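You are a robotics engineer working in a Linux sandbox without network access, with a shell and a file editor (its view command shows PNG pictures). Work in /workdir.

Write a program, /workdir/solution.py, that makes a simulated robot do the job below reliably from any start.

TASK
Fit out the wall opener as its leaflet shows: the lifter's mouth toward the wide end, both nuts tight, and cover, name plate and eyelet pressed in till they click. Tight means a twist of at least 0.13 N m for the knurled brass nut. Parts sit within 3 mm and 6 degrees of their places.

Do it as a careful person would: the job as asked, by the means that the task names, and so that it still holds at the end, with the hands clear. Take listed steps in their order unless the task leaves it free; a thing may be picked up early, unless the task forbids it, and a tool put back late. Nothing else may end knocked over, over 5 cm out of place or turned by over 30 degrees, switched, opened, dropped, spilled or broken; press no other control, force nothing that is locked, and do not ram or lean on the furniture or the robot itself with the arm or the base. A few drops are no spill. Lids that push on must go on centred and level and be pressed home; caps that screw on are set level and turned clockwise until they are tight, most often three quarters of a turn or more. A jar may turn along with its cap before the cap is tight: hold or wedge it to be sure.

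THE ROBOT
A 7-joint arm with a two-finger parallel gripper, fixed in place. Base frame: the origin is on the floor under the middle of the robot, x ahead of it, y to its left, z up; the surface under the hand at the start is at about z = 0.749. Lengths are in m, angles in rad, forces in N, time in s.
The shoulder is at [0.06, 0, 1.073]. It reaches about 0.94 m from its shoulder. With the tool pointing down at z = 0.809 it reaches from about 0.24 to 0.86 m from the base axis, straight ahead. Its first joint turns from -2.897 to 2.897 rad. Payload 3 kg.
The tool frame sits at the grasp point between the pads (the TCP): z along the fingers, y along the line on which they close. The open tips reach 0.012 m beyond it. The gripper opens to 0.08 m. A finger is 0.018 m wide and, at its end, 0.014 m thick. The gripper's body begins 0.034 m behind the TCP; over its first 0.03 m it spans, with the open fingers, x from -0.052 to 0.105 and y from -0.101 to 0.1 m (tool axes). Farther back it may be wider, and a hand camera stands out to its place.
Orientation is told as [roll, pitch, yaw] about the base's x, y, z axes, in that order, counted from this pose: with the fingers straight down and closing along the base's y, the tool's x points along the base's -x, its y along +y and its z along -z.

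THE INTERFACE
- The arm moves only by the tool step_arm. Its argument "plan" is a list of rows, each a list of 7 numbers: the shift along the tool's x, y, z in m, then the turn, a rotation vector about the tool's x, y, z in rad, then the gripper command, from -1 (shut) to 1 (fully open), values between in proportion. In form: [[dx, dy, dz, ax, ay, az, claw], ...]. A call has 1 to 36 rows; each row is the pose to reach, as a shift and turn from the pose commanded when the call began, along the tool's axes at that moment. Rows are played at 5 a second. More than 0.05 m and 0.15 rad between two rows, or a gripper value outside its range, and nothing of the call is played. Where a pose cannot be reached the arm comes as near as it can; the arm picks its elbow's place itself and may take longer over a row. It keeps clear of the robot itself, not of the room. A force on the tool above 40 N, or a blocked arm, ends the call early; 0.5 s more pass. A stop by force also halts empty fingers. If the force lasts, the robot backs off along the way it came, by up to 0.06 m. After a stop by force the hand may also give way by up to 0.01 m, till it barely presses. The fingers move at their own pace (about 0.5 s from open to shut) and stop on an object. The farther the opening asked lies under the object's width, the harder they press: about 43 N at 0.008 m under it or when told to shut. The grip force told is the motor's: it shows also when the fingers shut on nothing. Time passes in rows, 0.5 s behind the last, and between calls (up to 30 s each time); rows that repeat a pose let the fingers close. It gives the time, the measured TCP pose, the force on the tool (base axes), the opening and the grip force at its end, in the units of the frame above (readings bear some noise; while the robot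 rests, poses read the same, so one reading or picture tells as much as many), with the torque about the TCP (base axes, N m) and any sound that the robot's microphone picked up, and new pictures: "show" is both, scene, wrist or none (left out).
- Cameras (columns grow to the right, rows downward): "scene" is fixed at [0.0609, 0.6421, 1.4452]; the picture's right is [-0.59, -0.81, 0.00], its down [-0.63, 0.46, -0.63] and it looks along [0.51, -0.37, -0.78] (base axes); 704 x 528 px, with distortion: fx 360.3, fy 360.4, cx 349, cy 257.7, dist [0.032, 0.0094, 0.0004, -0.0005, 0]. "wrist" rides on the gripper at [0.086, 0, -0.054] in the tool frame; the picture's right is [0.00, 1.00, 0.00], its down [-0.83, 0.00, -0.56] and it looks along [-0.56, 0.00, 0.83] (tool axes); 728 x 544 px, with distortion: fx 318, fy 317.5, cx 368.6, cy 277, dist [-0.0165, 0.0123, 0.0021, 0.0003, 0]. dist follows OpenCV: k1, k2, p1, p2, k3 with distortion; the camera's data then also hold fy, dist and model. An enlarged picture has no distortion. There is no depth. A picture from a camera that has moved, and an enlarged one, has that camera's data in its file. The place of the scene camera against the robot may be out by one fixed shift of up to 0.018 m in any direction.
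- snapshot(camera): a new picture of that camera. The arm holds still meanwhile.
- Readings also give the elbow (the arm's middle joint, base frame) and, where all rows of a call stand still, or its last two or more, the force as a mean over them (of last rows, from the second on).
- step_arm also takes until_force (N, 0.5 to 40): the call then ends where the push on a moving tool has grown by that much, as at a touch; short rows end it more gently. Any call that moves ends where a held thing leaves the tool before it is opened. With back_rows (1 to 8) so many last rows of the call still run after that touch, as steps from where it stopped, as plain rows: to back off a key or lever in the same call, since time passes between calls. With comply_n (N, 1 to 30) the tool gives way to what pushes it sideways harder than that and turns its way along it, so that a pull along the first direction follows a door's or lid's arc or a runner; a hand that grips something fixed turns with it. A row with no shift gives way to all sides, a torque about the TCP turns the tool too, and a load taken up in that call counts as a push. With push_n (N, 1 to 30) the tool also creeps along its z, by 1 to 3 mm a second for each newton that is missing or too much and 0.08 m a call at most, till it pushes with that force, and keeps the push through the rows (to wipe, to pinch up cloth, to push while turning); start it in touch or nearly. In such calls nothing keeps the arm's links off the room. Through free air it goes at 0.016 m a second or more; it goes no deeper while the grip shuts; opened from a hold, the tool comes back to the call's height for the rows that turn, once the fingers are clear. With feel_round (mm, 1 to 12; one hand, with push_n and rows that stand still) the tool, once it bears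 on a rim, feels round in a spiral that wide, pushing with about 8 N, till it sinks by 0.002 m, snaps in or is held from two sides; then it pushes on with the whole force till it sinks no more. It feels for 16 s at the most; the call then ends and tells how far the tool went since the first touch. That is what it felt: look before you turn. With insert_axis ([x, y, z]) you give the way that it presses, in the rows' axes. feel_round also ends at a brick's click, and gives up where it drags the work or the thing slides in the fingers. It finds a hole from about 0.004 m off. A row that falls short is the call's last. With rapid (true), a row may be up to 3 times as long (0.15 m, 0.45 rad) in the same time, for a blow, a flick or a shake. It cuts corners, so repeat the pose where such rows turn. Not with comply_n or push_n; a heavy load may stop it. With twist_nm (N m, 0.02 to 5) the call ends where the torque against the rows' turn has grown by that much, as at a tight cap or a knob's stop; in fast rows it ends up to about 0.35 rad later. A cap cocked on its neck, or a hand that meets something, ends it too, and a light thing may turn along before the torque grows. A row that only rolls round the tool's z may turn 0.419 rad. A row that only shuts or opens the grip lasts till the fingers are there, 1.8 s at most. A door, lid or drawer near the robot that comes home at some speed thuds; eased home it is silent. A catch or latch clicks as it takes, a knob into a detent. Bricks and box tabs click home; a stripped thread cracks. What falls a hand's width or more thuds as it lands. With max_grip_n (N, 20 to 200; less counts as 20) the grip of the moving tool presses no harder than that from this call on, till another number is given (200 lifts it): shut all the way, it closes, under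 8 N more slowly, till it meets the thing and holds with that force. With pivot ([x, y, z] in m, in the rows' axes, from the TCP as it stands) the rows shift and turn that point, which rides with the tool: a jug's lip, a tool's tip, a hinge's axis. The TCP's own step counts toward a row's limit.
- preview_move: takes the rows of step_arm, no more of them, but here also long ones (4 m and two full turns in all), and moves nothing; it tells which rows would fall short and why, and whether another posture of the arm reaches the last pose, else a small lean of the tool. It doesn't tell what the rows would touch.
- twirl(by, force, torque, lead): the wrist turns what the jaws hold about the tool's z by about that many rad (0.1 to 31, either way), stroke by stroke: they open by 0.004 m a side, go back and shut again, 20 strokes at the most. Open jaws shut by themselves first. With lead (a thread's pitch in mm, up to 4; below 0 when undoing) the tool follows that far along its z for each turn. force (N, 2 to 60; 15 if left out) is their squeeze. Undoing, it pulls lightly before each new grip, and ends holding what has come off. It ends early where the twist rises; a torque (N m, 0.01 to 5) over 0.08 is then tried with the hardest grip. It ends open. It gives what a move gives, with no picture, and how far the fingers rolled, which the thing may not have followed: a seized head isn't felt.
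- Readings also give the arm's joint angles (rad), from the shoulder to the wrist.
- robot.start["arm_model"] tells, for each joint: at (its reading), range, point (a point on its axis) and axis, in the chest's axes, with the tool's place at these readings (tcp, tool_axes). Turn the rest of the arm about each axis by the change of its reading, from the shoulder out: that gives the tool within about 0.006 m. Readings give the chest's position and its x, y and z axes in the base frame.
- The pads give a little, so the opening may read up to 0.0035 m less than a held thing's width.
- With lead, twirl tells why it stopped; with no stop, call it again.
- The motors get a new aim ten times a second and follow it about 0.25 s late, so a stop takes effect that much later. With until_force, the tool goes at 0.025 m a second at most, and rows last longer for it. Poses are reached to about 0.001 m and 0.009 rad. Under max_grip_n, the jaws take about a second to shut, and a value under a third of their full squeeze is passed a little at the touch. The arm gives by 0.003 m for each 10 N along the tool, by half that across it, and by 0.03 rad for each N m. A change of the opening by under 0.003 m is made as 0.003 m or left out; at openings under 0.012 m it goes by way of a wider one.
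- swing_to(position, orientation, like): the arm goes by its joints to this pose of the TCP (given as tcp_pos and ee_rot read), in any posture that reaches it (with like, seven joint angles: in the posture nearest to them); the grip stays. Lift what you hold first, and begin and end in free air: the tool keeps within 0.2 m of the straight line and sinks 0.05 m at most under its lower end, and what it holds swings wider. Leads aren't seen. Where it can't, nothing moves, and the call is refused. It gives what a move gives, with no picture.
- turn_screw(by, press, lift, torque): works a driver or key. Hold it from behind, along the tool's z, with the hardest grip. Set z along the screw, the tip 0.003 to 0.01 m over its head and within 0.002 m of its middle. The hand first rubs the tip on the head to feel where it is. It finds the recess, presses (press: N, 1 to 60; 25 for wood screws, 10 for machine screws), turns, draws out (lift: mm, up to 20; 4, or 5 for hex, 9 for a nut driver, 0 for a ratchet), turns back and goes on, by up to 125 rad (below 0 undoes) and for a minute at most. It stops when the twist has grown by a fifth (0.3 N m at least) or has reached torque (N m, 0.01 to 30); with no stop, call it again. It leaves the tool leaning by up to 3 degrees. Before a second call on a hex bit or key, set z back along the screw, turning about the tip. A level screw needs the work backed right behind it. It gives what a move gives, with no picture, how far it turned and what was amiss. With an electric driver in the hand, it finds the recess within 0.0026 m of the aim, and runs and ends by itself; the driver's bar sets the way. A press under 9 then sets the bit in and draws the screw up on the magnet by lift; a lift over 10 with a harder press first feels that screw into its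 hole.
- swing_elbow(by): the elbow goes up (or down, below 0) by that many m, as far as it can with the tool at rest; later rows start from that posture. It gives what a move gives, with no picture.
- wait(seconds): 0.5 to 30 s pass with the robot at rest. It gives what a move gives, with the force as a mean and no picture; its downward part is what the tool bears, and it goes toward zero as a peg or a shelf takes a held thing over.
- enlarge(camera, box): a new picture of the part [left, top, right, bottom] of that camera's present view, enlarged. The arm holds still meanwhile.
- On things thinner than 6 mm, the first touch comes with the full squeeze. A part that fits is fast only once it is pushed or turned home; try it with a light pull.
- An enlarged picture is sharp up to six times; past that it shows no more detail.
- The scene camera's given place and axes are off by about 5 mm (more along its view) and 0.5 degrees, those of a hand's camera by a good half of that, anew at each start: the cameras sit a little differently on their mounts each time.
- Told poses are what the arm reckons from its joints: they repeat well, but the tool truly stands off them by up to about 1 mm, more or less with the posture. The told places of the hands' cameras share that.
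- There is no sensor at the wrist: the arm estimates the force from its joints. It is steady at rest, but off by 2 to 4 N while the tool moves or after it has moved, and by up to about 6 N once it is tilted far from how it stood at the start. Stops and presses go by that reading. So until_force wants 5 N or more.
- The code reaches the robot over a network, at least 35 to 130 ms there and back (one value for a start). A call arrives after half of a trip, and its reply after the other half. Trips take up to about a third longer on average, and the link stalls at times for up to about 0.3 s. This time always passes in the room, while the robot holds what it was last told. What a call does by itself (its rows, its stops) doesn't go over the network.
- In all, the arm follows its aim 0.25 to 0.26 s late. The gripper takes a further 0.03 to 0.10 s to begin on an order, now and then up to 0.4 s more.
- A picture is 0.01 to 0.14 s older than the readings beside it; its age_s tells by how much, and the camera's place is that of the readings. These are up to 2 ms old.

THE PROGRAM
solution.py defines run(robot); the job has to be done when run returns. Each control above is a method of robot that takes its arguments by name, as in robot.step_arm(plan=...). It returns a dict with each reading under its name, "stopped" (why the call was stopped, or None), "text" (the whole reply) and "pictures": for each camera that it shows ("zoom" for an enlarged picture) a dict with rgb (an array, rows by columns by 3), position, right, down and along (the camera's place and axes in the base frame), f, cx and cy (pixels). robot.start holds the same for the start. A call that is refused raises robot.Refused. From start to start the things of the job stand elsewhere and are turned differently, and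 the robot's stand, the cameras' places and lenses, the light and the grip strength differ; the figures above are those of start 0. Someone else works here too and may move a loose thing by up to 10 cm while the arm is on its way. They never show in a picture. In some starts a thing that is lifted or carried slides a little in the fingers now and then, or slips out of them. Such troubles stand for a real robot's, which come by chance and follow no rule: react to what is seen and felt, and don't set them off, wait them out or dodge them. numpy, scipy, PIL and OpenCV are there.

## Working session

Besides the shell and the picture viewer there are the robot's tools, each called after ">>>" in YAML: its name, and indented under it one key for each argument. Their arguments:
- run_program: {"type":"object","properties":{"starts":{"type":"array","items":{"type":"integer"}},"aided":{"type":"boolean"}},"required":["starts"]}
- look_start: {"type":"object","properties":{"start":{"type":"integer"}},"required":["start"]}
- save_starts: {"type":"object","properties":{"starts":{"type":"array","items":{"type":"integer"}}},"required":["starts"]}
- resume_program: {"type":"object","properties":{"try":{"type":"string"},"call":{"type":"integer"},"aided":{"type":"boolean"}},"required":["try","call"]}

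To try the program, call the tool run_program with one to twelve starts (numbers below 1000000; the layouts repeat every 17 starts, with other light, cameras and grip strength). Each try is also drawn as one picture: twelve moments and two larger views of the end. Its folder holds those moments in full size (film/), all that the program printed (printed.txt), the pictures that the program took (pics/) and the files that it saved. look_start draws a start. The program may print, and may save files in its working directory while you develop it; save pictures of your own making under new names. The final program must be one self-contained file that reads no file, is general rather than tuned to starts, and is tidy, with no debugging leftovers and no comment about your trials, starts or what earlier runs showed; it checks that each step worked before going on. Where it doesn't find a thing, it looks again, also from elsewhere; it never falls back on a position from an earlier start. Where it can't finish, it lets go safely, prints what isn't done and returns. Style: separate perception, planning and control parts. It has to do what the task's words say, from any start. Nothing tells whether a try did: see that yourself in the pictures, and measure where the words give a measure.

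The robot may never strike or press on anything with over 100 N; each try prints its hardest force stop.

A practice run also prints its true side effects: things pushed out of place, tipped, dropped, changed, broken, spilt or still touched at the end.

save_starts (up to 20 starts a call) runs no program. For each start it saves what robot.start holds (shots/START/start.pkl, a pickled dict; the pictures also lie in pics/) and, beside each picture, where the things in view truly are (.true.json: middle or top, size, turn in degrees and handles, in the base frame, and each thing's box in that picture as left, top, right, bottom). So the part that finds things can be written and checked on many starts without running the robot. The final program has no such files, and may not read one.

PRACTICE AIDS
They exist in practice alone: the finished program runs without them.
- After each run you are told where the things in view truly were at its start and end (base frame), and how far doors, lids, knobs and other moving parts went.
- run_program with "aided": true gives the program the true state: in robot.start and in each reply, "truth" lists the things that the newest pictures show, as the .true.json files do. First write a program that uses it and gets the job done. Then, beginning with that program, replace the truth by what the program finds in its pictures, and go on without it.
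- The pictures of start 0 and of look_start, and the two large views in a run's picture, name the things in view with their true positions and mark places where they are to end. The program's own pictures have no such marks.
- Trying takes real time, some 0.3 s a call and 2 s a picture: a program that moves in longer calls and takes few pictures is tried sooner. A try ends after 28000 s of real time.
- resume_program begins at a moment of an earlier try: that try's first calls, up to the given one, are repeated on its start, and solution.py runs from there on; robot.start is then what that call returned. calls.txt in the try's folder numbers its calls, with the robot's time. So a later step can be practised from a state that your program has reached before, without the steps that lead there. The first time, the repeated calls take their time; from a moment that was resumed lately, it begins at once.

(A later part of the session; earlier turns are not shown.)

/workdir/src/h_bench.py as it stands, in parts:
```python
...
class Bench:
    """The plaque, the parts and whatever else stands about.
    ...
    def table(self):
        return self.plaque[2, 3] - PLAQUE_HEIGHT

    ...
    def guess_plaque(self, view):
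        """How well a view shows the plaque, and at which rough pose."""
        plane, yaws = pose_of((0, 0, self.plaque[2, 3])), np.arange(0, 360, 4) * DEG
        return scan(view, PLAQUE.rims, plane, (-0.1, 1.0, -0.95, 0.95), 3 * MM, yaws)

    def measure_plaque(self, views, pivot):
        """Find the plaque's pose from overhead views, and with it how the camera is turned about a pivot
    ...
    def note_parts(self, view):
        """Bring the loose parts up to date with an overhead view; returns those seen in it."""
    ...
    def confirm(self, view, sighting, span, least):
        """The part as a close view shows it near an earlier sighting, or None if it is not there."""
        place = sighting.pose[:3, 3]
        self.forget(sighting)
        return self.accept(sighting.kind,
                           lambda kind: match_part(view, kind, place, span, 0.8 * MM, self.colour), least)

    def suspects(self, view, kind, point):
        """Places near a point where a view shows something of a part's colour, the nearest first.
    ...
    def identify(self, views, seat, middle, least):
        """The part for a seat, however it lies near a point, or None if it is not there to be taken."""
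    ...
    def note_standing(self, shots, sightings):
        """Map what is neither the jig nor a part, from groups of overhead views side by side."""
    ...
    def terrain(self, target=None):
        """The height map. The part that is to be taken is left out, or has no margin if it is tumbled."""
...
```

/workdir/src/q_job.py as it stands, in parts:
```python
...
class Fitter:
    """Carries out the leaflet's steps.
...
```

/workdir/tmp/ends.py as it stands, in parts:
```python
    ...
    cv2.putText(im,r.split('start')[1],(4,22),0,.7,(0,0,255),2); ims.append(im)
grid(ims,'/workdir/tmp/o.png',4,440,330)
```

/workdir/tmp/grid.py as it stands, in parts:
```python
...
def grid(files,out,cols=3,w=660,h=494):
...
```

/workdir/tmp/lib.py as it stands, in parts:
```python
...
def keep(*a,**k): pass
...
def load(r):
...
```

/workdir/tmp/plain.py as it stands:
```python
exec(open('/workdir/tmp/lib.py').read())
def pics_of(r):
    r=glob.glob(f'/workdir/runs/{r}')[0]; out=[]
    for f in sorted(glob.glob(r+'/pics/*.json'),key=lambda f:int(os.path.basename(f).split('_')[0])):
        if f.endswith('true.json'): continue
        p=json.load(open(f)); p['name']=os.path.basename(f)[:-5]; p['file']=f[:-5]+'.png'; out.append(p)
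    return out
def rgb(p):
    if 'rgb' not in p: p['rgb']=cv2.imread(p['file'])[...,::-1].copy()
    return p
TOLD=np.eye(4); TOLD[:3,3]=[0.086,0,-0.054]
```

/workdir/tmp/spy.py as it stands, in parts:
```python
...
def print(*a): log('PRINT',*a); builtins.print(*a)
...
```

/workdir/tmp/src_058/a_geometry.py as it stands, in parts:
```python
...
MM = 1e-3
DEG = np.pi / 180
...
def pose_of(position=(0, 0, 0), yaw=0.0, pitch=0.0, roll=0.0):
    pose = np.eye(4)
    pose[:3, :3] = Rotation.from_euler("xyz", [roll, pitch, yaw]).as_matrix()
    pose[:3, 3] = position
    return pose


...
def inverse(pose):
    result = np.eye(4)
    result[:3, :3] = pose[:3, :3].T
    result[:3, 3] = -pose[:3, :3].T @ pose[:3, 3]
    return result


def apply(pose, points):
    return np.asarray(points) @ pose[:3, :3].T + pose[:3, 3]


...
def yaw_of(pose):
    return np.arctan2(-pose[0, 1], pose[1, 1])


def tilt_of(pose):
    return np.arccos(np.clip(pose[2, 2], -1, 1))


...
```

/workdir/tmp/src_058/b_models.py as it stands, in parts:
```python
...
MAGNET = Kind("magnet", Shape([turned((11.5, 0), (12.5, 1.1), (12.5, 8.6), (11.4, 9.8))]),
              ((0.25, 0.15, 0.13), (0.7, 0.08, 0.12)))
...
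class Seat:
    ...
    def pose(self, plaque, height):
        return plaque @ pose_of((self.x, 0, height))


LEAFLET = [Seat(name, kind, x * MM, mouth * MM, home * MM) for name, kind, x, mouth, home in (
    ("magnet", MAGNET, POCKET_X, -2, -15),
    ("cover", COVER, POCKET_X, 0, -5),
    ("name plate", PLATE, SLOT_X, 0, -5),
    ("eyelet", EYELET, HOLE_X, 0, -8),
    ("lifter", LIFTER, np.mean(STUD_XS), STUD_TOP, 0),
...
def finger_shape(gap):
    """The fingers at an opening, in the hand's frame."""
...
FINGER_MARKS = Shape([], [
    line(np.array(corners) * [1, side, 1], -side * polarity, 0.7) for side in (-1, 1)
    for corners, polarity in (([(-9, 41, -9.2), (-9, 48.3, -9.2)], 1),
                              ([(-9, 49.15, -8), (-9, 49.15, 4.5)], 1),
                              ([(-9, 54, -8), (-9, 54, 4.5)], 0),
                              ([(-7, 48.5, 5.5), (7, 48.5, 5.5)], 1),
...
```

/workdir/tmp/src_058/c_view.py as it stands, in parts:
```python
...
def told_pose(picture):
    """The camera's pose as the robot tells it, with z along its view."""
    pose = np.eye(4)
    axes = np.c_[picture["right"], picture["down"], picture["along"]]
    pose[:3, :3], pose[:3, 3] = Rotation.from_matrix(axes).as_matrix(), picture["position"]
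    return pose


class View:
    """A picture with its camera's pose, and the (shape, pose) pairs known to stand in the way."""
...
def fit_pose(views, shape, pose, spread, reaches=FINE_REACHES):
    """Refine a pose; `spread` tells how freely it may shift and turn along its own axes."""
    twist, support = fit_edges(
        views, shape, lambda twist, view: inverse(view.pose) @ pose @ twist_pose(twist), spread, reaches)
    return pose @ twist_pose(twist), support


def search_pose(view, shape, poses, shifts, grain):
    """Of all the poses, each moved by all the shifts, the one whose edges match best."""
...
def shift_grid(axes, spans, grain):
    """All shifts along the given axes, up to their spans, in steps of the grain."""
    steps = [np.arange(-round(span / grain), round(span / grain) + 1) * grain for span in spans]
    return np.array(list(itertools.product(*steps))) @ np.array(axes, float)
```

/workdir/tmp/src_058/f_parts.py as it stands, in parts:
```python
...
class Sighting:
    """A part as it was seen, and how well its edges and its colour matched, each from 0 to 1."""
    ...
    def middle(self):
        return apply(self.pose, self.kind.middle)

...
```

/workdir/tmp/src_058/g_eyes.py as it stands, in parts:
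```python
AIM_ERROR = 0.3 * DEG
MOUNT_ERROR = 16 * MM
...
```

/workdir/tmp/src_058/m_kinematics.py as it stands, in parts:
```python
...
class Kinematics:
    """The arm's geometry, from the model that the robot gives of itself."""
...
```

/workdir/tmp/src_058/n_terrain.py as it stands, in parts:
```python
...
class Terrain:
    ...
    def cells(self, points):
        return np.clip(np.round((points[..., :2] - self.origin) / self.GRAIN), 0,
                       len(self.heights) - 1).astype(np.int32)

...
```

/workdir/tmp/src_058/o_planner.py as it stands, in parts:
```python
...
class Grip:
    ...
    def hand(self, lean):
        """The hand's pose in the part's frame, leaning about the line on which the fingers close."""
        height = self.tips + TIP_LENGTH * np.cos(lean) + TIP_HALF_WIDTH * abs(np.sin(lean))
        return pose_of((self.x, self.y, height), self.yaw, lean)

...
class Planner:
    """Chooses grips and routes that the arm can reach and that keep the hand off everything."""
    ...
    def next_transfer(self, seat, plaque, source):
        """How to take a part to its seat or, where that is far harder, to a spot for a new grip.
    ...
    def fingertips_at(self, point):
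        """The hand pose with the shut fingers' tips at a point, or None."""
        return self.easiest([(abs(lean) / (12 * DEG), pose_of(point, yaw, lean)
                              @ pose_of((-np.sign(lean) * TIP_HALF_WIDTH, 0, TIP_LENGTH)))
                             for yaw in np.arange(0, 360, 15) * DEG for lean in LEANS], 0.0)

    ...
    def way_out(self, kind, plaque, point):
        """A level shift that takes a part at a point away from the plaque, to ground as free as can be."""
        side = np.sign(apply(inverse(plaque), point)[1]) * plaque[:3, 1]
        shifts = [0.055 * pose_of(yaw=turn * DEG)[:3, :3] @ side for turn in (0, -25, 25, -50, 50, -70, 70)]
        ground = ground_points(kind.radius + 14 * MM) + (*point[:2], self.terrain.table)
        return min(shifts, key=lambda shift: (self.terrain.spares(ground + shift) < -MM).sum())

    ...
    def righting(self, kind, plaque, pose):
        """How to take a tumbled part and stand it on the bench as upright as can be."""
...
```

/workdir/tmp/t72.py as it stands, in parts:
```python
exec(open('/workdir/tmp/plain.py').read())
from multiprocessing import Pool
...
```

```bash
cd /workdir; python - <<'E'
exec(open('tmp/plain.py').read())
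P=pics_of('059_start325')
print([p['name'] for p in P][:90])
Z=[p for p in P if 25<int(p['name'].split('_')[0])<220 ]
ims=[]
for p in Z[:56]:
    im=cv2.imread(p['file']); cv2.putText(im,p['name'][:3],(4,50),0,1.8,(0,0,255),4); ims.append(im)
grid(ims,'/workdir/tmp/o.png',8,220,165)
E
```

```text
['000_wrist', '000_scene', '001_scene', '004_zoom', '006_wrist', '008_wrist', '010_wrist', '013_wrist', '015_wrist', '017_wrist', '020_wrist', '022_wrist', '024_wrist', '027_wrist', '028_zoom', '033_zoom', '042_zoom', '046_wrist', '048_zoom', '051_zoom', '054_zoom', '057_zoom', '062_zoom', '069_zoom', '081_wrist', '083_wrist', '085_wrist', '087_wrist', '090_wrist', '092_wrist', '094_wrist', '096_wrist', '099_wrist', '104_zoom', '107_wrist', '110_zoom', '112_zoom', '114_zoom', '117_zoom', '121_zoom', '129_zoom', '133_wrist', '135_zoom', '137_zoom', '140_zoom', '142_zoom', '149_zoom', '152_wrist', '155_zoom', '157_zoom', '159_zoom', '162_zoom', '166_wrist', '168_wrist', '171_wrist', '173_wrist', '175_wrist', '177_wrist', '179_wrist', '181_wrist', '183_wrist', '188_zoom', '191_wrist', '193_zoom', '195_zoom', '198_zoom', '200_zoom', '204_zoom', '210_zoom', '222_wrist', '224_zoom', '226_zoom', '228_zoom', '230_zoom', '235_zoom', '240_zoom', '245_zoom', '250_zoom', '255_wrist', '256_zoom', '260_zoom', '266_zoom', '271_zoom', '275_wrist', '276_zoom', '278_wrist', '279_zoom', '284_zoom', '289_zoom', '297_zoom']
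```

View /workdir/tmp/o.png

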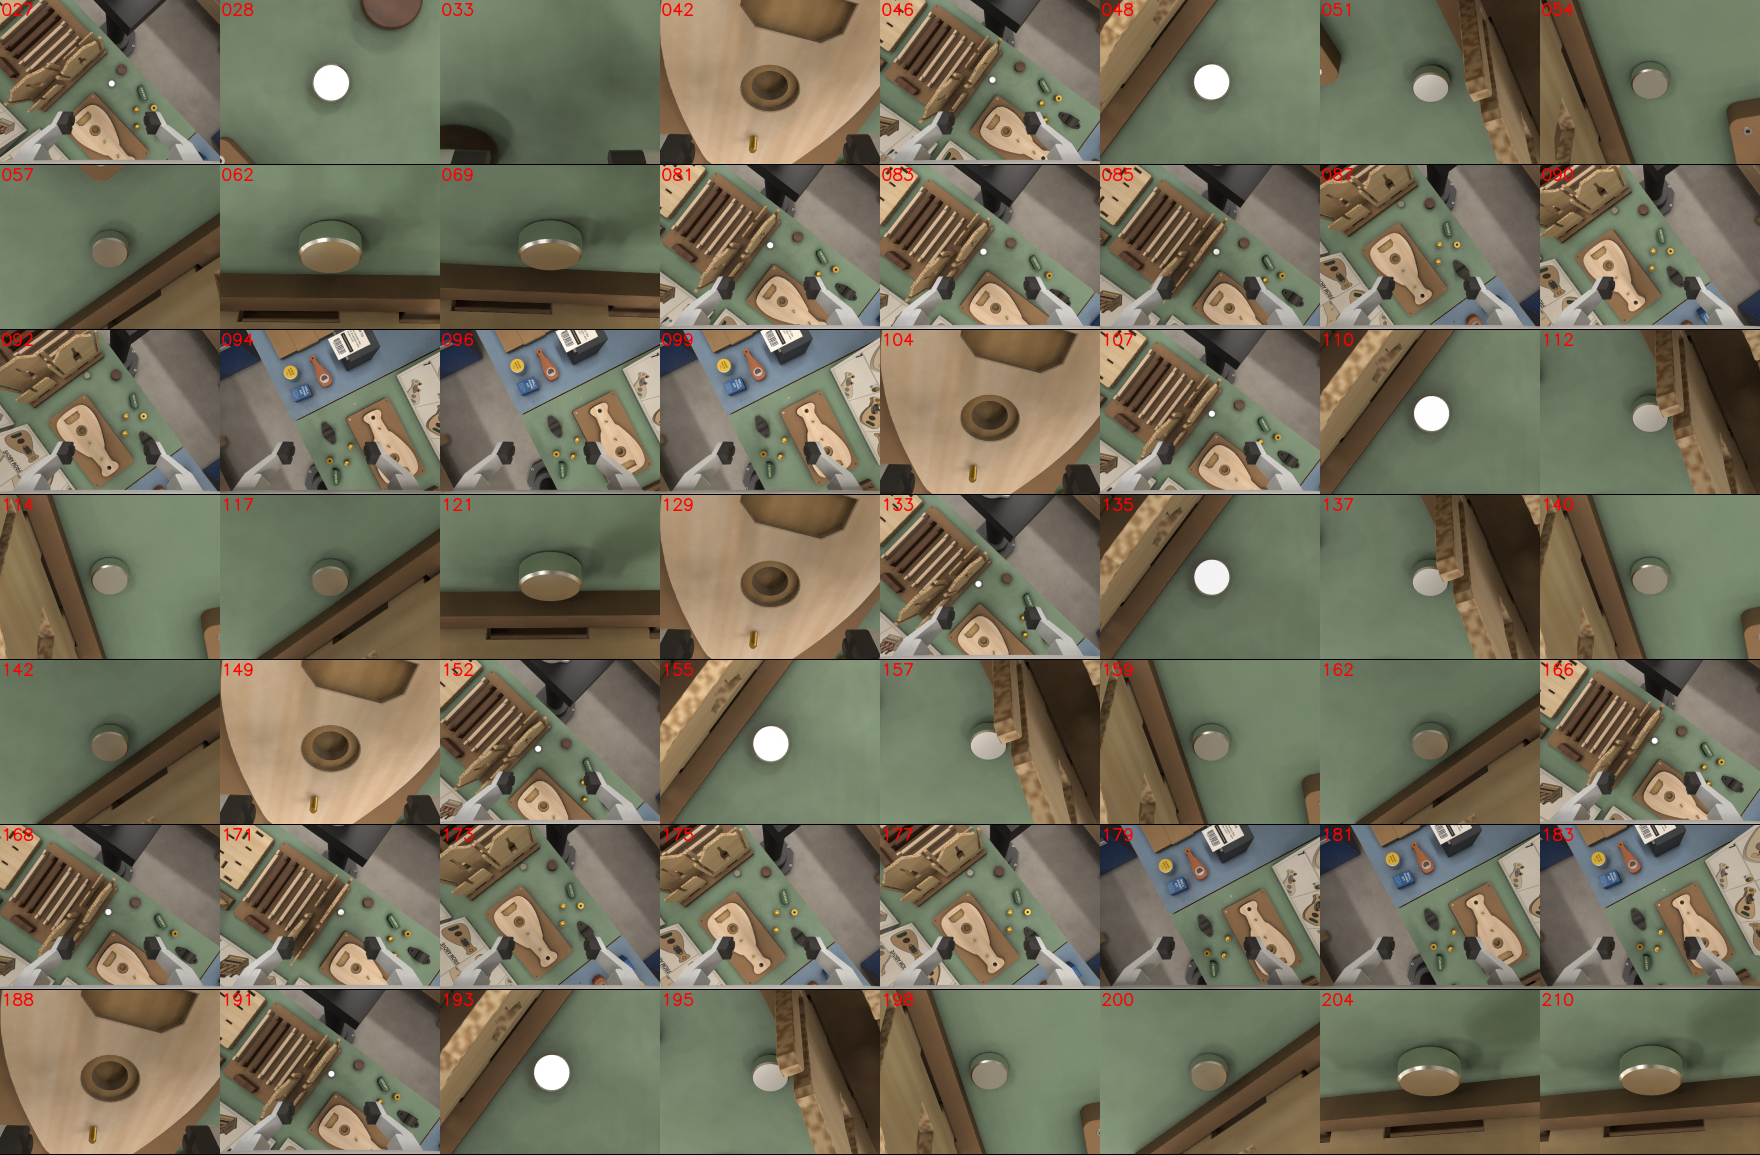

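```bash
cd /workdir; cat src/e_stereo.py src/n_terrain.py
```

```text
def standing_points(views, table, grain=1.2 * MM, span=0.4):
    """Points of things that stand on the table, from overhead pictures taken side by side."""
    eye = views[0].pose[:3, 3]
    plane = pose_of((*eye[:2], table))
    layers = []
    for view in views:
        image, seen, points = top_view(view, plane, (-span, span, -span, span), grain)
        blocked = view.blocked(points[::8, ::8].reshape(-1, 3)).reshape(seen[::8, ::8].shape)
        blocked = cv2.dilate(blocked.astype(np.uint8), np.ones((3, 3)))
        seen &= cv2.resize(blocked, seen.shape[::-1], interpolation=cv2.INTER_NEAREST) == 0
        levels = np.log(image.astype(np.float32) + 20)
        detail = cv2.GaussianBlur(levels, (0, 0), 0.8) - cv2.GaussianBlur(levels, (0, 0), 4)
        layers.append(np.dstack([detail, seen.astype(np.float32)]))
    contrast = np.abs(layers[0][..., :3]).sum(2)
    marked = (contrast > 0.1) & (layers[0][..., 3] > 0)
    baselines = [(view.pose[:2, 3] - eye[:2]) / grain for view in views[1:]]
    step = 1 / np.linalg.norm(baselines[0])
    parallaxes = np.arange(-0.8, 1.5, step)
    costs = np.empty((marked.sum(), len(parallaxes)), np.float32).T
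    for row, parallax in zip(costs, parallaxes):
        cost = 0
        for layer, baseline in zip(layers[1:], baselines):
            other = cv2.warpAffine(layer, np.c_[np.eye(2), baseline * parallax], marked.shape[::-1])
            difference = cv2.transform(cv2.absdiff(other, layers[0]), np.array([[1.0, 1, 1, 0]]))
            cost = cost + np.where(other[..., 3] > 0.99, difference, 1)
        row[:] = cv2.blur(cost, (7, 7))[marked]
    best, columns = np.clip(costs.argmin(0), 1, len(costs) - 2), np.arange(costs.shape[1])
    before, least, after = (costs[best + k, columns] for k in (-1, 0, 1))
    for k in range(-3, 4):
        costs[np.clip(best + k, 0, len(costs) - 1), columns] = np.inf
    sure = (least < 0.6 * costs.min(0)) & (least < 1.2 * cv2.blur(contrast, (7, 7))[marked])
    sure &= least <= np.minimum(before, after)
    fraction = 0.5 * (before - after) / np.maximum(np.maximum(before, after) - least, 1e-6)
    parallax, ground = (parallaxes[best] + step * fraction)[sure], points[marked][sure]
    found = ground + (eye - ground) * (parallax / (1 + parallax))[:, None]
    return found[found[:, 2] > table + 12 * MM]


def without_ghosts(points, views, bench):
    """The points, less those that are stray and those through which a view sees the bare bench."""
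    for view in views:
        bare = (np.abs(tints(view.smooth, bench)) < [0.09, 0.5, 0.09]).all(2).astype(np.uint8)
        pixels = view.project(points)
        columns, rows = np.clip(pixels.round().astype(int), 0, np.array(bare.shape[::-1]) - 1).T
        points = points[~(view.inside(pixels) & (cv2.erode(bare, np.ones((5, 5)))[rows, columns] > 0))]
    return points[cKDTree(points).query_ball_point(points, 8 * MM, return_length=True) >= 25]


def box_points(xs, ys, zs, spacing):
    """Points all over the faces of a box, in mm."""
    steps = [np.linspace(low, high, int(np.ceil(abs(high - low) / spacing)) + 1)
             for low, high in (xs, ys, zs)]
    points = np.array(list(itertools.product(*steps)))
    return points[np.isin(points[:, 0], xs) | np.isin(points[:, 1], ys) | np.isin(points[:, 2], zs)]


def ground_points(radii):
    """Points all over a level ellipse about the origin."""
    points = box_points((-1, 1), (-1, 1), (0, 0), 0.1)
    return points[np.linalg.norm(points, axis=1) <= 1] * radii


TIP_LENGTH, TIP_HALF_WIDTH = 12.2 * MM, 9 * MM
HAND_BOXES = [((-21, 21), (-103, 103), (35, 60)), ((-26, 26), (-104, 104), (60, 85)),
              ((-32, 32), (-107, 107), (85, 130)), ((29, 53), (-17, 17), (47, 85)),
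              ((-102, -74), (-14, 14), (52, 87)), ((-111, -30), (-14, 14), (61, 104)),
              ((-46, 46), (-46, 46), (115, 240)), ((-37, 37), (-95, -46), (115, 152))]


@functools.cache
def hand_points(opening, room):
    """Points on the hand at an opening, with some room around the fingers and more around the rest."""
    inner, extra = opening / MM / 2, room / MM
    boxes = [((-wide - extra, wide + extra), (side * inner, side * (inner + thick + extra)), heights, spacing)
             for side in (-1, 1) for wide, thick, heights, spacing in (
                 (9, 14, (-12.2, 6), 2), (10, 21, (6, 15), 5), (11, 28, (15, 35), 5))]
    grown = (2 + 4 * extra) * np.array([-1, 1])
    boxes += [(*(np.array(box) + grown), 9) for box in HAND_BOXES]
    points = np.vstack([box_points(*box) for box in boxes])
    return points[(points[:, 2] > -12) | (np.abs(points[:, 0]) <= 9)] * MM


class Terrain:
    """A map of how high things stand around the plaque, each grown by its uncertainty."""

    GRAIN, SPAN = 0.5 * MM, 0.6

    def __init__(self, plaque, standing, things):
        """`standing` are points on unknown things; `things` are (shape, pose, margin)."""
        self.origin = plaque[:2, 3] - self.SPAN
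        self.table = plaque[2, 3] - PLAQUE_HEIGHT
        self.heights = np.full([round(2 * self.SPAN / self.GRAIN)] * 2, self.table, np.float32)
        for outline, height in ((JIG_OUTLINE, JIG_HEIGHT), (PLAQUE_OUTLINE, PLAQUE_HEIGHT)):
            cells = self.cells(apply(plaque, at_height(outline, 0) * MM))
            cv2.fillPoly(self.heights, [cells], self.table + height)
            cv2.polylines(self.heights, [cells], True, self.table + height, round(2 * MM / self.GRAIN))
        for point in standing[standing[:, 2].argsort()]:
            cell = self.cells(point).tolist()
            cv2.circle(self.heights, cell, round(3 * MM / self.GRAIN), point[2] + 3 * MM, -1)
        for shape, pose, margin in [(PLAQUE, plaque, 1.5 * MM), *things]:
            for solid in shape.solids:
                self.add(solid, pose, margin)

    def cells(self, points):
        return np.clip(np.round((points[..., :2] - self.origin) / self.GRAIN), 0,
                       len(self.heights) - 1).astype(np.int32)

    def add(self, solid, pose, margin):
        corners = apply(pose, solid.corners)
        (x0, y0), (x1, y1) = self.cells(np.array([corners.min(0) - margin, corners.max(0) + margin]))
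        places = self.origin + self.GRAIN * np.dstack(np.meshgrid(range(x0, x1 + 1), range(y0, y1 + 1)))
        planes = solid.planes @ inverse(pose)
        rise = np.where(np.abs(planes[:, 2]) < 1e-6, 1e-6, planes[:, 2])
        levels = -(places @ planes[:, :2].T + planes[:, 3]) / rise
        top, bottom = levels[..., rise > 0].min(2), levels[..., rise < 0].max(2)
        disc = cv2.getStructuringElement(cv2.MORPH_ELLIPSE, [2 * round(margin / self.GRAIN) + 1] * 2)
        patch = self.heights[y0:y1 + 1, x0:x1 + 1]
        np.maximum(patch, cv2.dilate(np.float32(np.where(top > bottom, top, 0)), disc), out=patch)

    def spares(self, points):
        """How far each point could sink before it meets something; below 0 if it does."""
        cells = self.cells(points)
        return points[:, 2] - self.heights[cells[:, 1], cells[:, 0]]

    def spare(self, points):
        return self.spares(points).min()
```

>>> save_starts:
  starts: [325]

```text
shots/325: start.pkl, pics/000_scene.true.json, pics/000_wrist.true.json
```

```bash
cd /workdir; cat > tmp/re.py <<'E'
exec(open('/workdir/tmp/plain.py').read())
def replay(run,start):
    s=pickle.load(open(f'/workdir/shots/{start}/start.pkl','rb'))
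    P={int(p['name'].split('_')[0]):p for p in pics_of(run) if 'scene' not in p['name']}
    told=inverse(hand(dict(o=s)))@told_pose(s['pictures']['wrist'])
    v=View(rgb([p for p in P.values() if 'zoom' in p['name']][0]),told)
    poses=[pose_of((0,0,z)) for z in np.arange(-MOUNT_ERROR,MOUNT_ERROR,0.7*MM)]
    F,_=search_pose(v,FINGER_MARKS,poses,shift_grid(np.eye(3)[:2],[MOUNT_ERROR]*2,0.7*MM),0.7*MM)
    F,su=fit_pose([v],FINGER_MARKS,F,[2*MM]*3+[AIM_ERROR]*3)
    st=dict(m=inverse(F)@told)
    def view(n,gap=0.08):
        H=told_pose(P[n])@inverse(told); return View(rgb(P[n]),H@st['m'],[(finger_shape(gap),H)])
    b=Bench(); sc=s['pictures']['scene']; b.plaque=b.guess_plaque(View(sc,told_pose(sc)))[1]
    def survey(ns):
        V=[view(n) for n in ns]; shots=[V[0:3],V[3:6],V[6:9]]
        c=b.measure_plaque(V,inverse(st['m'])[:3,3]); st['m']=st['m']@c
        for v in V: v.pose=v.pose@c
        sg=[x for vs in (shots[1],shots[0],shots[2]) for x in b.note_parts(vs[0])]
        b.note_standing(shots,sg); return shots
    return b,view,survey,Kinematics(s)
E
mv tmp/re.py tmp/replay.py
python - <<'E'
exec(open('/workdir/tmp/replay.py').read())
b,view,survey,kin=replay('059_start325',325)
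ims=[]
for ns in ([6,8,10,13,15,17,20,22,24],[81,83,85,87,90,92,94,96,99],[166,168,171,173,175,177,179,181,183]):
    survey(ns)
    print([(s.kind.name,s.pose[:3,3].round(3)) for s in b.loose if s.kind is MAGNET])
    T=b.terrain(); 
    h=(np.clip((T.heights-T.table)/0.25,0,1)**.6*255).astype(np.uint8)
    c=T.cells(np.array([0.42,0.26])); 
    im=cv2.applyColorMap(h[c[1]-300:c[1]+300,c[0]-300:c[0]+300],cv2.COLORMAP_TURBO)[::-1].copy(); ims.append(im)
    if ns[0]>6:
        m=[s for s in b.loose if s.kind is MAGNET][0]
        pl=Planner(kin,b.terrain(m)); t,d=pl.next_transfer(LEAFLET[0],b.plaque,m.pose); print(t.grip,t.cost,d)
        print(pl.fingertips_at(m.pose[:3,3]+[0,0,0.011]))
grid(ims,'/workdir/tmp/o.png',3,600,600)
E
```

```text
[('magnet', array([0.367, 0.325, 0.741]))]
[('magnet', array([0.393, 0.246, 0.74 ]))]
Grip(width=0.025, tips=0.0025, yaw=0.0, x=0.0, y=0.0, cost=0.0, play=0.011, leans=(-0.2792526803190927, 0.7853981633974483)) 7.4492618918713 False
[[-0.          1.          0.          0.39314885]
 [-0.87461971 -0.          0.48480962  0.24420451]
 [ 0.48480962  0.          0.87461971  0.76637855]
 [ 0.          0.          0.          1.        ]]
[('magnet', array([0.392, 0.247, 0.741]))]
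Grip(width=0.025, tips=0.0025, yaw=0.0, x=0.0, y=0.0, cost=0.0, play=0.011, leans=(-0.2792526803190927, 0.7853981633974483)) 7.449211000712026 False
[[-0.          1.          0.          0.39234809]
 [-0.87461971 -0.          0.48480962  0.24469025]
 [ 0.48480962  0.          0.87461971  0.76668324]
 [ 0.          0.          0.          1.        ]]
```

View /workdir/tmp/o.png

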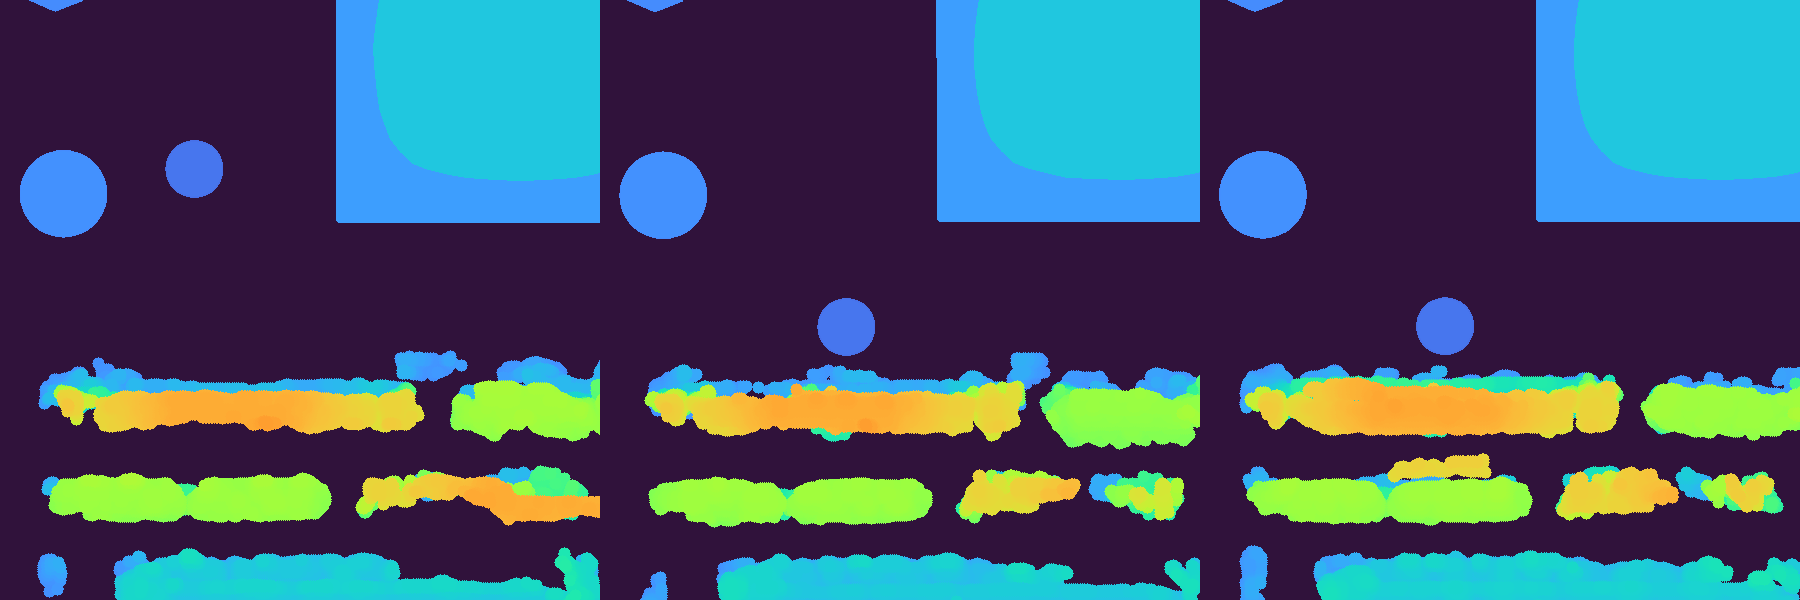

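```bash
cd /workdir; cat > tmp/t70.py <<'E'
exec(open('/workdir/tmp/replay.py').read())
import time
b,view,survey,kin=replay('059_start325',325)
for ns in ([6,8,10,13,15,17,20,22,24],[81,83,85,87,90,92,94,96,99]):
    survey(ns)
b.loose=[s for s in b.loose if s.kind is not MAGNET]
pickle.dump((b.plaque,b.standing,b.colour,[(s.kind.name,s.pose) for s in b.loose]),open('/workdir/tmp/b325.pkl','wb'))
for y in (0.25,0.247,0.245,0.243,0.241,0.238,0.235):
    m=Sighting(MAGNET,pose_of((0.393,y,b.table())))
    pl=Planner(kin,b.terrain(m)); t,d=pl.next_transfer(LEAFLET[0],b.plaque,m.pose)
    print(y,t.grip is not None,round(t.cost,1),d,[pl.fingertips_at(m.pose[:3,3]+[0,dy,0.011]) is not None for dy in (0,.004,.008,.012)], pl.way_out(MAGNET,b.plaque,m.middle).round(3))
E
python tmp/t70.py; cat src/m_kinematics.py | sed -n 1,113p
```

```text
0.25 True 5.5 False [True, True, True, True] [-0.055 -0.     0.   ]
0.247 True 7.4 False [True, True, True, True] [-0.055 -0.     0.   ]
0.245 True 7.4 False [True, True, True, True] [-0.05   0.023  0.   ]
0.243 True 7.5 False [True, True, True, True] [-0.05   0.023  0.   ]
0.241 True 8.6 False [False, True, True, True] [-0.05   0.023  0.   ]
0.238 False inf True [False, False, True, True] [-0.05   0.023  0.   ]
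0.235 False inf True [False, False, True, True] [-0.05   0.023  0.   ]

# ======================================================================================
# Planning
# ======================================================================================

# Hand poses have their origin at the TCP, z up along the fingers and the camera on the -x side.
TOOL_IN_HAND = np.diag([-1.0, 1.0, -1.0, 1.0])


class Kinematics:
    """The arm's geometry, from the model that the robot gives of itself."""

    JOINT_MARGIN = 0.1

    def __init__(self, start):
        model = start["arm_model"]
        chest = np.eye(4)
        chest[:3, :3], chest[:3, 3] = np.transpose(start["chest axes"]), start["chest position"]
        self.angles = np.array(model["at"])
        self.limits = np.array(model["range"])
        self.points = apply(chest, model["point"])
        self.axes = unit(np.array(model["axis"]) @ chest[:3, :3].T)
        tool = np.eye(4)
        tool[:3, :3] = Rotation.from_matrix(np.transpose(model["tool_axes"])).as_matrix()
        tool[:3, 3] = model["tcp"]
        self.hand = chest @ tool @ TOOL_IN_HAND
        self.shoulder, elbow, wrist = self.points[[1, 3, 5]]
        self.length = np.linalg.norm(elbow - self.shoulder) + np.linalg.norm(wrist - elbow)
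        x, y, self.wrist_height = apply(inverse(self.hand), wrist)
        self.wrist_offset = np.hypot(x, y)

    def azimuth(self, pose):
        return np.arctan2(*(pose[:3, 3] - self.shoulder)[1::-1])

    def winding(self, pose):
        """The hand's yaw against the arm's direction, within the last joint's one turn."""
        middle = -self.limits[6].mean()
        return middle + wrap(yaw_of(pose) - self.azimuth(pose) - middle)

    def wrist(self, pose):
        """The place of the wrist joint, which stands off the hand's axis toward the shoulder."""
        on_axis = apply(pose, (0, 0, self.wrist_height))
        back = self.shoulder - on_axis
        return on_axis + self.wrist_offset * unit(back - (back @ pose[:3, 2]) * pose[:3, 2])

    def slack(self, pose):
        """How far the arm is from being fully stretched at a hand pose."""
        return self.length - np.linalg.norm(self.wrist(pose) - self.shoulder)

    def forward(self, angles):
        """The hand's pose and the Jacobian at these joint angles."""
        motion, points, axes = np.eye(4), [], []
        for point, axis, turn in zip(self.points, self.axes, angles - self.angles):
            points.append(apply(motion, point))
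            axes.append(motion[:3, :3] @ axis)
            joint = np.eye(4)
            joint[:3, :3] = cv2.Rodrigues(axis * turn)[0]
            joint[:3, 3] = point - joint[:3, :3] @ point
            motion = motion @ joint
        pose = motion @ self.hand
        return pose, np.c_[np.cross(axes, pose[:3, 3] - np.array(points)), axes].T

    def solve(self, pose, angles, fixed):
        """Joint angles for a hand pose, from a guess in which one joint stays as it is, or None."""
        angles, moving = np.array(angles, float), np.arange(7) != fixed
        for _ in range(30):
            reached, jacobian = self.forward(angles)
            error = np.r_[pose[:3, 3] - reached[:3, 3],
                          cv2.Rodrigues(pose[:3, :3] @ reached[:3, :3].T)[0].ravel()]
            if np.abs(error).max() < 1e-3:
                return angles
            slopes = jacobian[:, moving]
            step = np.linalg.solve(slopes.T @ slopes + 1e-4 * np.eye(6), slopes.T @ error)
            angles[moving] += step / max(1, np.abs(step).max() / 0.5)
        return None

    def posture(self, pose, swivel=False):
        """Elbow-up joint angles for a hand pose, well inside their ranges, or None. With `swivel`
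        the elbow may lean aside where the last joint alone cannot turn the hand far enough."""
        low, high = (self.limits + [self.JOINT_MARGIN, -self.JOINT_MARGIN]).T
        angles = self.solve(pose, [self.azimuth(pose), 0.5, 0, 1.7, 0, 0.9, -self.winding(pose)], 2)
        if angles is not None:
            angles[6] = (low[6] + high[6]) / 2 + wrap(angles[6] - (low[6] + high[6]) / 2)
            if swivel and not low[6] < angles[6] < high[6]:
                angles[6] = np.clip(angles[6], low[6], high[6])
                angles = self.solve(pose, angles, 6)
        return angles if angles is not None and (low <= angles).all() and (angles <= high).all() else None

    def turn(self, start, last_joint, goal):
        """The change of yaw from start to goal, the way round that the last joint allows."""
        turn = wrap(yaw_of(goal) - yaw_of(start))
        if abs(turn) < 0.3:
            return turn
        posture = self.posture(goal, swivel=True)
        wound = last_joint - (-self.winding(goal) if posture is None else posture[6])
        allowed = wound + self.azimuth(goal) - self.azimuth(start)
        return turn + 2 * np.pi * round((allowed - turn) / (2 * np.pi))


def path(start, goal, turn, step, turn_step=0.13):
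    """Poses on the straight way to the goal, with the yaw changing by `turn` on the way."""
    yaw = yaw_of(start)
    lean = pose_of(yaw=-yaw)[:3, :3] @ start[:3, :3]
    change = Rotation.from_matrix(lean.T @ pose_of(yaw=-yaw - turn)[:3, :3] @ goal[:3, :3]).as_rotvec()
    shift = goal[:3, 3] - start[:3, 3]
    angle = abs(turn) + np.linalg.norm(change)
    count = int(np.ceil(max(1, np.linalg.norm(shift) / step, angle / turn_step)))
    poses = []
    for share in np.arange(1, count + 1) / count:
        pose = pose_of(start[:3, 3] + share * shift, yaw + share * turn)
        pose[:3, :3] = pose[:3, :3] @ lean @ Rotation.from_rotvec(share * change).as_matrix()
        poses.append(pose)
    return poses
```

```bash
cd /workdir; cat build.sh; for f in tmp/short*.py; do echo "== $f"; cat $f; done; cat tmp/spy.py | head -60; cat tmp/brief.sh
```

```text
#!/bin/bash
cd /workdir
cat src/[a-y]_*.py tmp/spy.py "$@" > solution.py
python -m py_compile solution.py && python -m pyflakes solution.py 2>/dev/null | head
== tmp/short.py

_fit=Fitter.fit
Fitter.fit=lambda self,seat,tried: _fit(self,seat,tried) if seat in LEAFLET[:3] else None
== tmp/short1.py

LEAFLET[:]=LEAFLET[:1]


import pickle, builtins, time as _time
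_LOG=open('log.txt','w')
def log(*a): builtins.print(*a,file=_LOG,flush=True)
_DATA=open('stream.pkl','wb')
def _put(x): pickle.dump(x,_DATA); _DATA.flush()
def keep(tag,**k): _put(('kept',tag,k))
def print(*a): log('PRINT',*a); builtins.print(*a)
_KNOWN={'stopped','text','clock','tcp_pos','ee_rot','contact_force','mean force','ft_torque','finger_gap','grip_force','joint angles','elbow','chest position','chest axes','pictures','truth',"joints allow a turn about the tool's z of"}
class Spy:
    def __init__(s,robot):
        s._r=robot; s.start=robot.start; s.Refused=robot.Refused; s.n=0; s.last={k:v for k,v in robot.start.items() if k!='pictures'}; s.data=[]; s.truth=robot.start.get('truth')
    def __getattr__(s,name):
        f=getattr(s._r,name)
        def call(**k):
            try: o=f(**k)
            except s._r.Refused as e: log('   REFUSED',name,e); raise
            s.n+=1
            if o.get('truth'): s.truth=o['truth']
            if name in('snapshot','enlarge'):
                p=dict(list(o['pictures'].values())[0]); p['rgb']=cv2.imencode('.png',p['rgb'])[1]
                _put(('pic',dict(n=s.n,cam=k['camera'],pic=p,o=s.last,truth=o.get('truth')))); s.data.append(0); log('   #%d'%s.n,name,k.get('camera'),k.get('box',''),'pic',len(s.data)-1)
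            elif 'tcp_pos' in o:
                s.last={k:v for k,v in o.items() if k!='pictures'}
                log('   #%d'%s.n,name[:5],len(k.get('plan',[])),{a:b for a,b in k.items() if a not in('plan','position','orientation','like')} or '',o['clock'],o['tcp_pos'],np.round(np.array(o['ee_rot'])/DEG,1),'F',np.round(o.get('mean force',o['contact_force']),1),'Tz',o['ft_torque'][2],o['finger_gap'],o['grip_force'],np.round(o['joint angles'],1) if name!='step_arm' or len(k['plan'])>7 else '',(o['stopped'] or '')[:90],{a:str(b)[:60] for a,b in o.items() if a not in _KNOWN and not a.startswith('stopped')} or '')
            return o
        return call
_run=run
def run(robot):
    global SPY
    SPY=Spy(robot); t=_time.process_time(); _put(('start',robot.start)); import resource
    try: _run(SPY)
    finally: log('cpu',round(_time.process_time()-t),'MB',resource.getrusage(0).ru_maxrss>>10)
#!/bin/bash
# compact view of a run's log
for r in "$@"; do echo "== $r"; grep -h '^PLAN\|^depth\|^felt\|^pressed\|^seated\|^strokes\|^test\|^PRINT\|^cpu\|REFUSED' /workdir/runs/$r/log.txt | sed -E 's/Grip\(width=([0-9.]+).*yaw=([-0-9.]{1,4})[0-9]*, x=([-0-9.]+), y=([-0-9.]+).*play=([0-9.]+).*\)\)/w\1 yaw\2 x\3 y\4 p\5/' | tr '\n' ';' | sed 's/PLAN/\nPLAN/g; s/  */ /g; s/\[ /[/g'; echo; done
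```

```bash
cd /workdir; cat > tmp/short_k.py <<'E'

LEAFLET[:]=LEAFLET[:1]
_planner=Fitter.planner
def planner(self,target=None):
    b=self.bench
    keep('planner%d'%SPY.n+('t' if target else ''),plaque=b.plaque,standing=b.standing.astype('f4'),loose=[(s.kind.name,s.pose,s.tumbled) for s in b.loose],target=target and (target.kind.name,target.pose,target.tumbled))
    return _planner(self,target)
Fitter.planner=planner
E
./build.sh tmp/short_k.py
```

```text
(no output)
```

>>> run_program:
  starts: [325]
  aided: true

```text
start 325: the program ran to its end; ended at 67 s after 42 calls; force stops 0; side effects: none; picture: runs/061_start325/film.png
truly, at the start (base frame, m): pot magnet middle [0.366, 0.325, 0.745], turned 72.0 degrees; hooded iron lifter middle [0.355, 0.597, 0.752], turned 91.0 degrees; walnut magnet cover middle [0.301, 0.311, 0.748], turned -80.0 degrees; green name plate middle [0.306, 0.434, 0.747], turned 157.0 degrees; brass hanging eyelet middle [0.313, 0.503, 0.748], turned 115.0 degrees; knurled brass nut middle [0.366, 0.463, 0.748], turned -105.0 degrees; knurled brass nut middle [0.41, 0.513, 0.748], turned -4.0 degrees; caddy end panel middle [0.543, 0.16, 0.808], turned 0.0 degrees; caddy end panel middle [0.385, 0.205, 0.808], turned 0.0 degrees; caddy cross divider middle [0.363, 0.16, 0.779], turned 0.0 degrees; pine slat middle [0.45, 0.116, 0.758], turned -90.0 degrees; caddy cross divider middle [0.565, 0.205, 0.779], turned 0.0 degrees; pine slat middle [0.45, 0.078, 0.758], turned -90.0 degrees; pine slat middle [0.45, 0.041, 0.758], turned -90.0 degrees; walnut slat middle [0.45, 0.003, 0.758], turned -90.0 degrees; walnut grip middle [0.607, 0.015, 0.765], turned -2.0 degrees
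truly, at the end (base frame, m): pot magnet middle [0.53, 0.408, 0.759], turned 66.0 degrees; hooded iron lifter middle [0.355, 0.597, 0.752], turned 91.0 degrees; walnut magnet cover middle [0.301, 0.311, 0.748], turned -80.0 degrees; green name plate middle [0.306, 0.434, 0.747], turned 157.0 degrees; brass hanging eyelet middle [0.313, 0.503, 0.748], turned 115.0 degrees; knurled brass nut middle [0.366, 0.463, 0.748], turned -105.0 degrees; knurled brass nut middle [0.41, 0.513, 0.748], turned -4.0 degrees; opener plaque middle [0.53, 0.46, 0.766], turned -90.0 degrees; caddy end panel middle [0.385, 0.205, 0.808], turned 0.0 degrees; caddy cross divider middle [0.565, 0.205, 0.779], turned 0.0 degrees; leaflet middle [0.791, 0.468, 0.873], turned -90.0 degrees; caddy end panel middle [0.543, 0.16, 0.808], turned 0.0 degrees; pine slat middle [0.45, 0.116, 0.758], turned -90.0 degrees
The wall opener is fitted out.
```

```bash
cd /workdir; cat > tmp/t71.py <<'E'
exec(open('/workdir/tmp/replay.py').read())
b,view,survey,kin=replay('059_start325',325)
for ns in ([6,8,10,13,15,17,20,22,24],[81,83,85,87,90,92,94,96,99]):
    survey(ns)
seat=LEAFLET[0]
def plan(m):
    pl=Planner(kin,b.terrain(m))
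    print(m.pose[:3,3].round(4),round(tilt_of(m.pose)/DEG),round(yaw_of(m.pose)/DEG),m.tumbled,round(m.edges,2),round(m.colour,2))
    if m.tumbled: t=pl.righting(MAGNET,b.plaque,m.pose); print(' right',t.grip is not None,t.cost,t.place is not None)
    else: t,d=pl.next_transfer(seat,b.plaque,m.pose); print(' plan',t.grip is not None,round(t.cost,1),d)
    corners=apply(m.pose,MAGNET.corners); top=np.r_[m.middle[:2],corners[:,2].max()+MM]
    print(' tips',pl.fingertips_at(top) is not None, [(s.kind.name,s.pose[:3,3].round(3).tolist()) for s in b.loose if s.kind is MAGNET])
for w,zs,insp in ((107,(110,112,114,117),121),(133,(135,137,140,142),None),(152,(155,157,159,162),None)):
    v=view(w); b.note_parts(v)
    pl=b.suspects(v,MAGNET,np.array([0.393,0.246,0.74]))
    m=b.identify([view(z) for z in zs],seat,pl[0]+MAGNET.middle,0.44); plan(m)
    if insp:
        m=b.confirm(view(insp,0.036),m,12*MM,0.44); plan(m)
E
python tmp/t71.py
```

```text
[0.3925 0.2474 0.7403] 0 -55 False 0.68 0.95
 plan True 7.4 False
 tips True [('magnet', [0.392, 0.247, 0.74])]
[0.3919 0.2469 0.7403] 0 0 False 0.87 0.39
 plan True 7.4 False
 tips True [('magnet', [0.392, 0.247, 0.74])]
[0.3923 0.2471 0.7403] 0 0 False 0.69 0.96
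 plan True 7.4 False
 tips True [('magnet', [0.392, 0.247, 0.74])]
[0.3926 0.2474 0.7403] 0 -55 False 0.67 0.96
 plan True 7.4 False
 tips True [('magnet', [0.393, 0.247, 0.74])]
```

```bash
cd /workdir; sed -n 50,190p runs/059_start325/calls.txt | awk '{printf "%s:%s:%s ", $1,$2,substr($4,1,5)}'; echo; cat runs/059_start325/printed.txt; for n in 062 069 121 129 204 210; do cat runs/059_start325/pics/${n}_zoom.json; echo; done
```

```text
50:119.5:enlar 51:125.0:step_ 52:130.7:swing 53:132.4:step_ 54:133.4:step_ 55:133.6:enlar 56:135.2:step_ 57:137.4:step_ 58:138.7:step_ 59:141.2:step_ 60:142.3:step_ 61:143.8:step_ 62:145.4:step_ 63:150.9:swing 64:152.3:step_ 65:152.5:snaps 66:153.8:step_ 67:153.9:snaps 68:155.3:step_ 69:155.4:snaps 70:157.7:swing 71:157.8:snaps 72:159.1:step_ 73:159.3:snaps 74:160.6:step_ 75:160.8:snaps 76:165.9:swing 77:166.0:snaps 78:167.3:step_ 79:167.5:snaps 80:168.8:step_ 81:168.9:snaps 82:197.1:swing 83:198.5:step_ 84:199.6:step_ 85:199.7:enlar 86:201.3:step_ 87:203.7:swing 88:203.9:snaps 89:207.7:swing 90:207.8:enlar 91:212.0:swing 92:212.1:enlar 93:217.9:swing 94:218.1:enlar 95:225.0:swing 96:225.2:enlar 97:233.3:swing 98:234.9:step_ 99:236.6:step_ 100:236.7:enlar 101:242.1:step_ 102:243.6:step_ 103:246.5:step_ 104:250.5:swing 105:252.0:step_ 106:253.7:step_ 107:253.8:enlar 108:255.5:step_ 109:257.8:swing 110:257.9:snaps 111:261.2:swing 112:261.4:enlar 113:265.5:swing 114:265.6:enlar 115:271.4:swing 116:271.6:enlar 117:278.6:swing 118:278.7:enlar 119:286.6:step_ 120:287.9:step_ 121:293.1:swing 122:294.6:step_ 123:295.6:step_ 124:295.8:enlar 125:297.5:step_ 126:299.8:swing 127:299.9:snaps 128:304.1:swing 129:304.2:enlar 130:308.3:swing 131:308.5:enlar 132:314.3:swing 133:314.4:enlar 134:321.4:swing 135:321.6:enlar 136:329.8:step_ 137:331.1:step_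 138:336.3:swing 139:336.5:snaps 140:337.8:step_ 141:337.9:snaps 142:339.2:step_ 143:339.4:snaps 144:341.7:swing 145:341.9:snaps 146:343.1:step_ 147:343.3:snaps 148:344.6:step_ 149:344.8:snaps 150:349.9:swing 151:350.0:snaps 152:351.4:step_ 153:351.5:snaps 154:352.8:step_ 155:353.0:snaps 156:378.6:swing 157:380.0:step_ 158:381.1:step_ 159:381.2:enlar 160:382.9:step_ 161:385.2:swing 162:385.4:snaps 163:389.1:swing 164:389.2:enlar 165:393.3:swing 166:393.5:enlar 167:399.3:swing 168:399.4:enlar 169:406.4:swing 170:406.6:enlar 171:412.6:swing 172:414.3:step_ 173:415.8:step_ 174:415.9:enlar 175:419.9:step_ 176:421.1:swing 177:422.8:step_ 178:423.8:step_ 179:424.0:enlar 180:425.6:step_ 181:427.8:step_ 182:429.1:step_ 183:433.8:step_ 184:436.2:step_ 185:437.5:step_ 186:438.9:step_ 187:440.6:step_ 188:446.1:swing 189:447.3:step_ 190:447.5:snaps 
Setback: the magnet is no longer where it was.
Setback: the magnet slipped out of the fingers.
Setback: the hand cannot get there.
Setback: the hand cannot get there.
Setback: the hand cannot get there.
The wall opener is fitted out.
{"position": [0.4021, 0.3557, 0.8151], "right": [0.9998, 0.0179, 0.0005], "down": [0.0095, -0.553, 0.833], "along": [0.0152, -0.8329, -0.5531], "f": 1067.1, "cx": 376.2, "cy": 283.8, "age_s": 0.023}
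{"position": [0.394, 0.3555, 0.804], "right": [0.9946, 0.1041, 0.0003], "down": [0.0467, -0.4486, 0.8925], "along": [0.093, -0.8877, -0.4511], "f": 1021.9, "cx": 380.5, "cy": 317.3, "age_s": 0.016}
{"position": [0.3942, 0.3489, 0.8037], "right": [0.9997, -0.0237, 0.0016], "down": [-0.0122, -0.451, 0.8925], "along": [-0.0205, -0.8922, -0.4511], "f": 1021.9, "cx": 378.9, "cy": 314.1, "age_s": 0.018}
{"position": [0.5524, 0.3255, 0.8773], "right": [-0.967, -0.2547, -0.0005], "down": [-0.2106, 0.7983, 0.5642], "along": [-0.1433, 0.5457, -0.8257], "f": 686.0, "cx": 373.1, "cy": 244.2, "age_s": 0.021}
{"position": [0.415, 0.3459, 0.8036], "right": [0.9743, -0.2253, 0.0035], "down": [-0.1046, -0.4386, 0.8926], "along": [-0.1995, -0.8701, -0.4509], "f": 1021.9, "cx": 380.5, "cy": 314.1, "age_s": 0.026}
{"position": [0.4132, 0.3464, 0.804], "right": [0.9785, -0.2062, 0.0028], "down": [-0.0957, -0.442, 0.8919], "along": [-0.1826, -0.873, -0.4523], "f": 1028.0, "cx": 383.8, "cy": 312.7, "age_s": 0.023}
```

```bash
cd /workdir; python - <<'E'
s=open('tmp/replay.py').read()
s=s.replace("H=told_pose(P[n])@inverse(told); return","H=told_pose(P[n])@inverse(told); r,p,y=Rotation.from_matrix(H[:3,:3]).as_euler('xyz').round(3); H=pose_of(H[:3,3].round(4),y,p,r); return")
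open('tmp/replay.py','w').write(s)
E
cat >> tmp/t71.py <<'E'
T=b.terrain()
h=(np.clip((T.heights-T.table)/0.25,0,1)**.6*255).astype(np.uint8)
c=T.cells(np.array([0.42,0.30])); 
cv2.imwrite('/workdir/tmp/o.png',cv2.applyColorMap(h[c[1]-300:c[1]+300,c[0]-400:c[0]+400],cv2.COLORMAP_TURBO)[::-1].copy())
E
python tmp/t71.py; grep -n "ee_rot\|tcp_pos" runs/061_start325/log.txt | head -2; sed -n 5,8p runs/061_start325/log.txt
```

```text
[0.3924 0.2474 0.7405] 0 -55 False 0.68 0.95
 plan True 7.4 False
 tips True [('magnet', [0.392, 0.247, 0.74])]
[0.3918 0.2471 0.7405] 0 0 False 0.86 0.39
 plan True 7.4 False
 tips True [('magnet', [0.392, 0.247, 0.74])]
[0.3923 0.2472 0.7405] 0 0 False 0.7 0.96
 plan True 7.4 False
 tips True [('magnet', [0.392, 0.247, 0.74])]
[0.3928 0.2472 0.7405] 0 -154 False 0.74 0.96
 plan True 7.5 False
 tips True [('magnet', [0.393, 0.247, 0.74])]
mount [ 4.5 -1.8 -4.3] 0.98
   #4 swing 0  6.0 [0.4363, 0.2933, 1.0217] [-0.2 34.  38.4] F [-0.4  1.8  0.5] Tz 0.03 0.0799 0.0 [ 0.6  0.2  0.   1.9 -0.   1.6 -0. ]  
   #5 snapshot wrist  pic 2
   #6 step_ 3  7.5 [0.4007, 0.2978, 1.0215] [ 0.1 34.1 38.1] F [-0.2  1.8 -1.9] Tz 0.01 0.0799 0.1   
```

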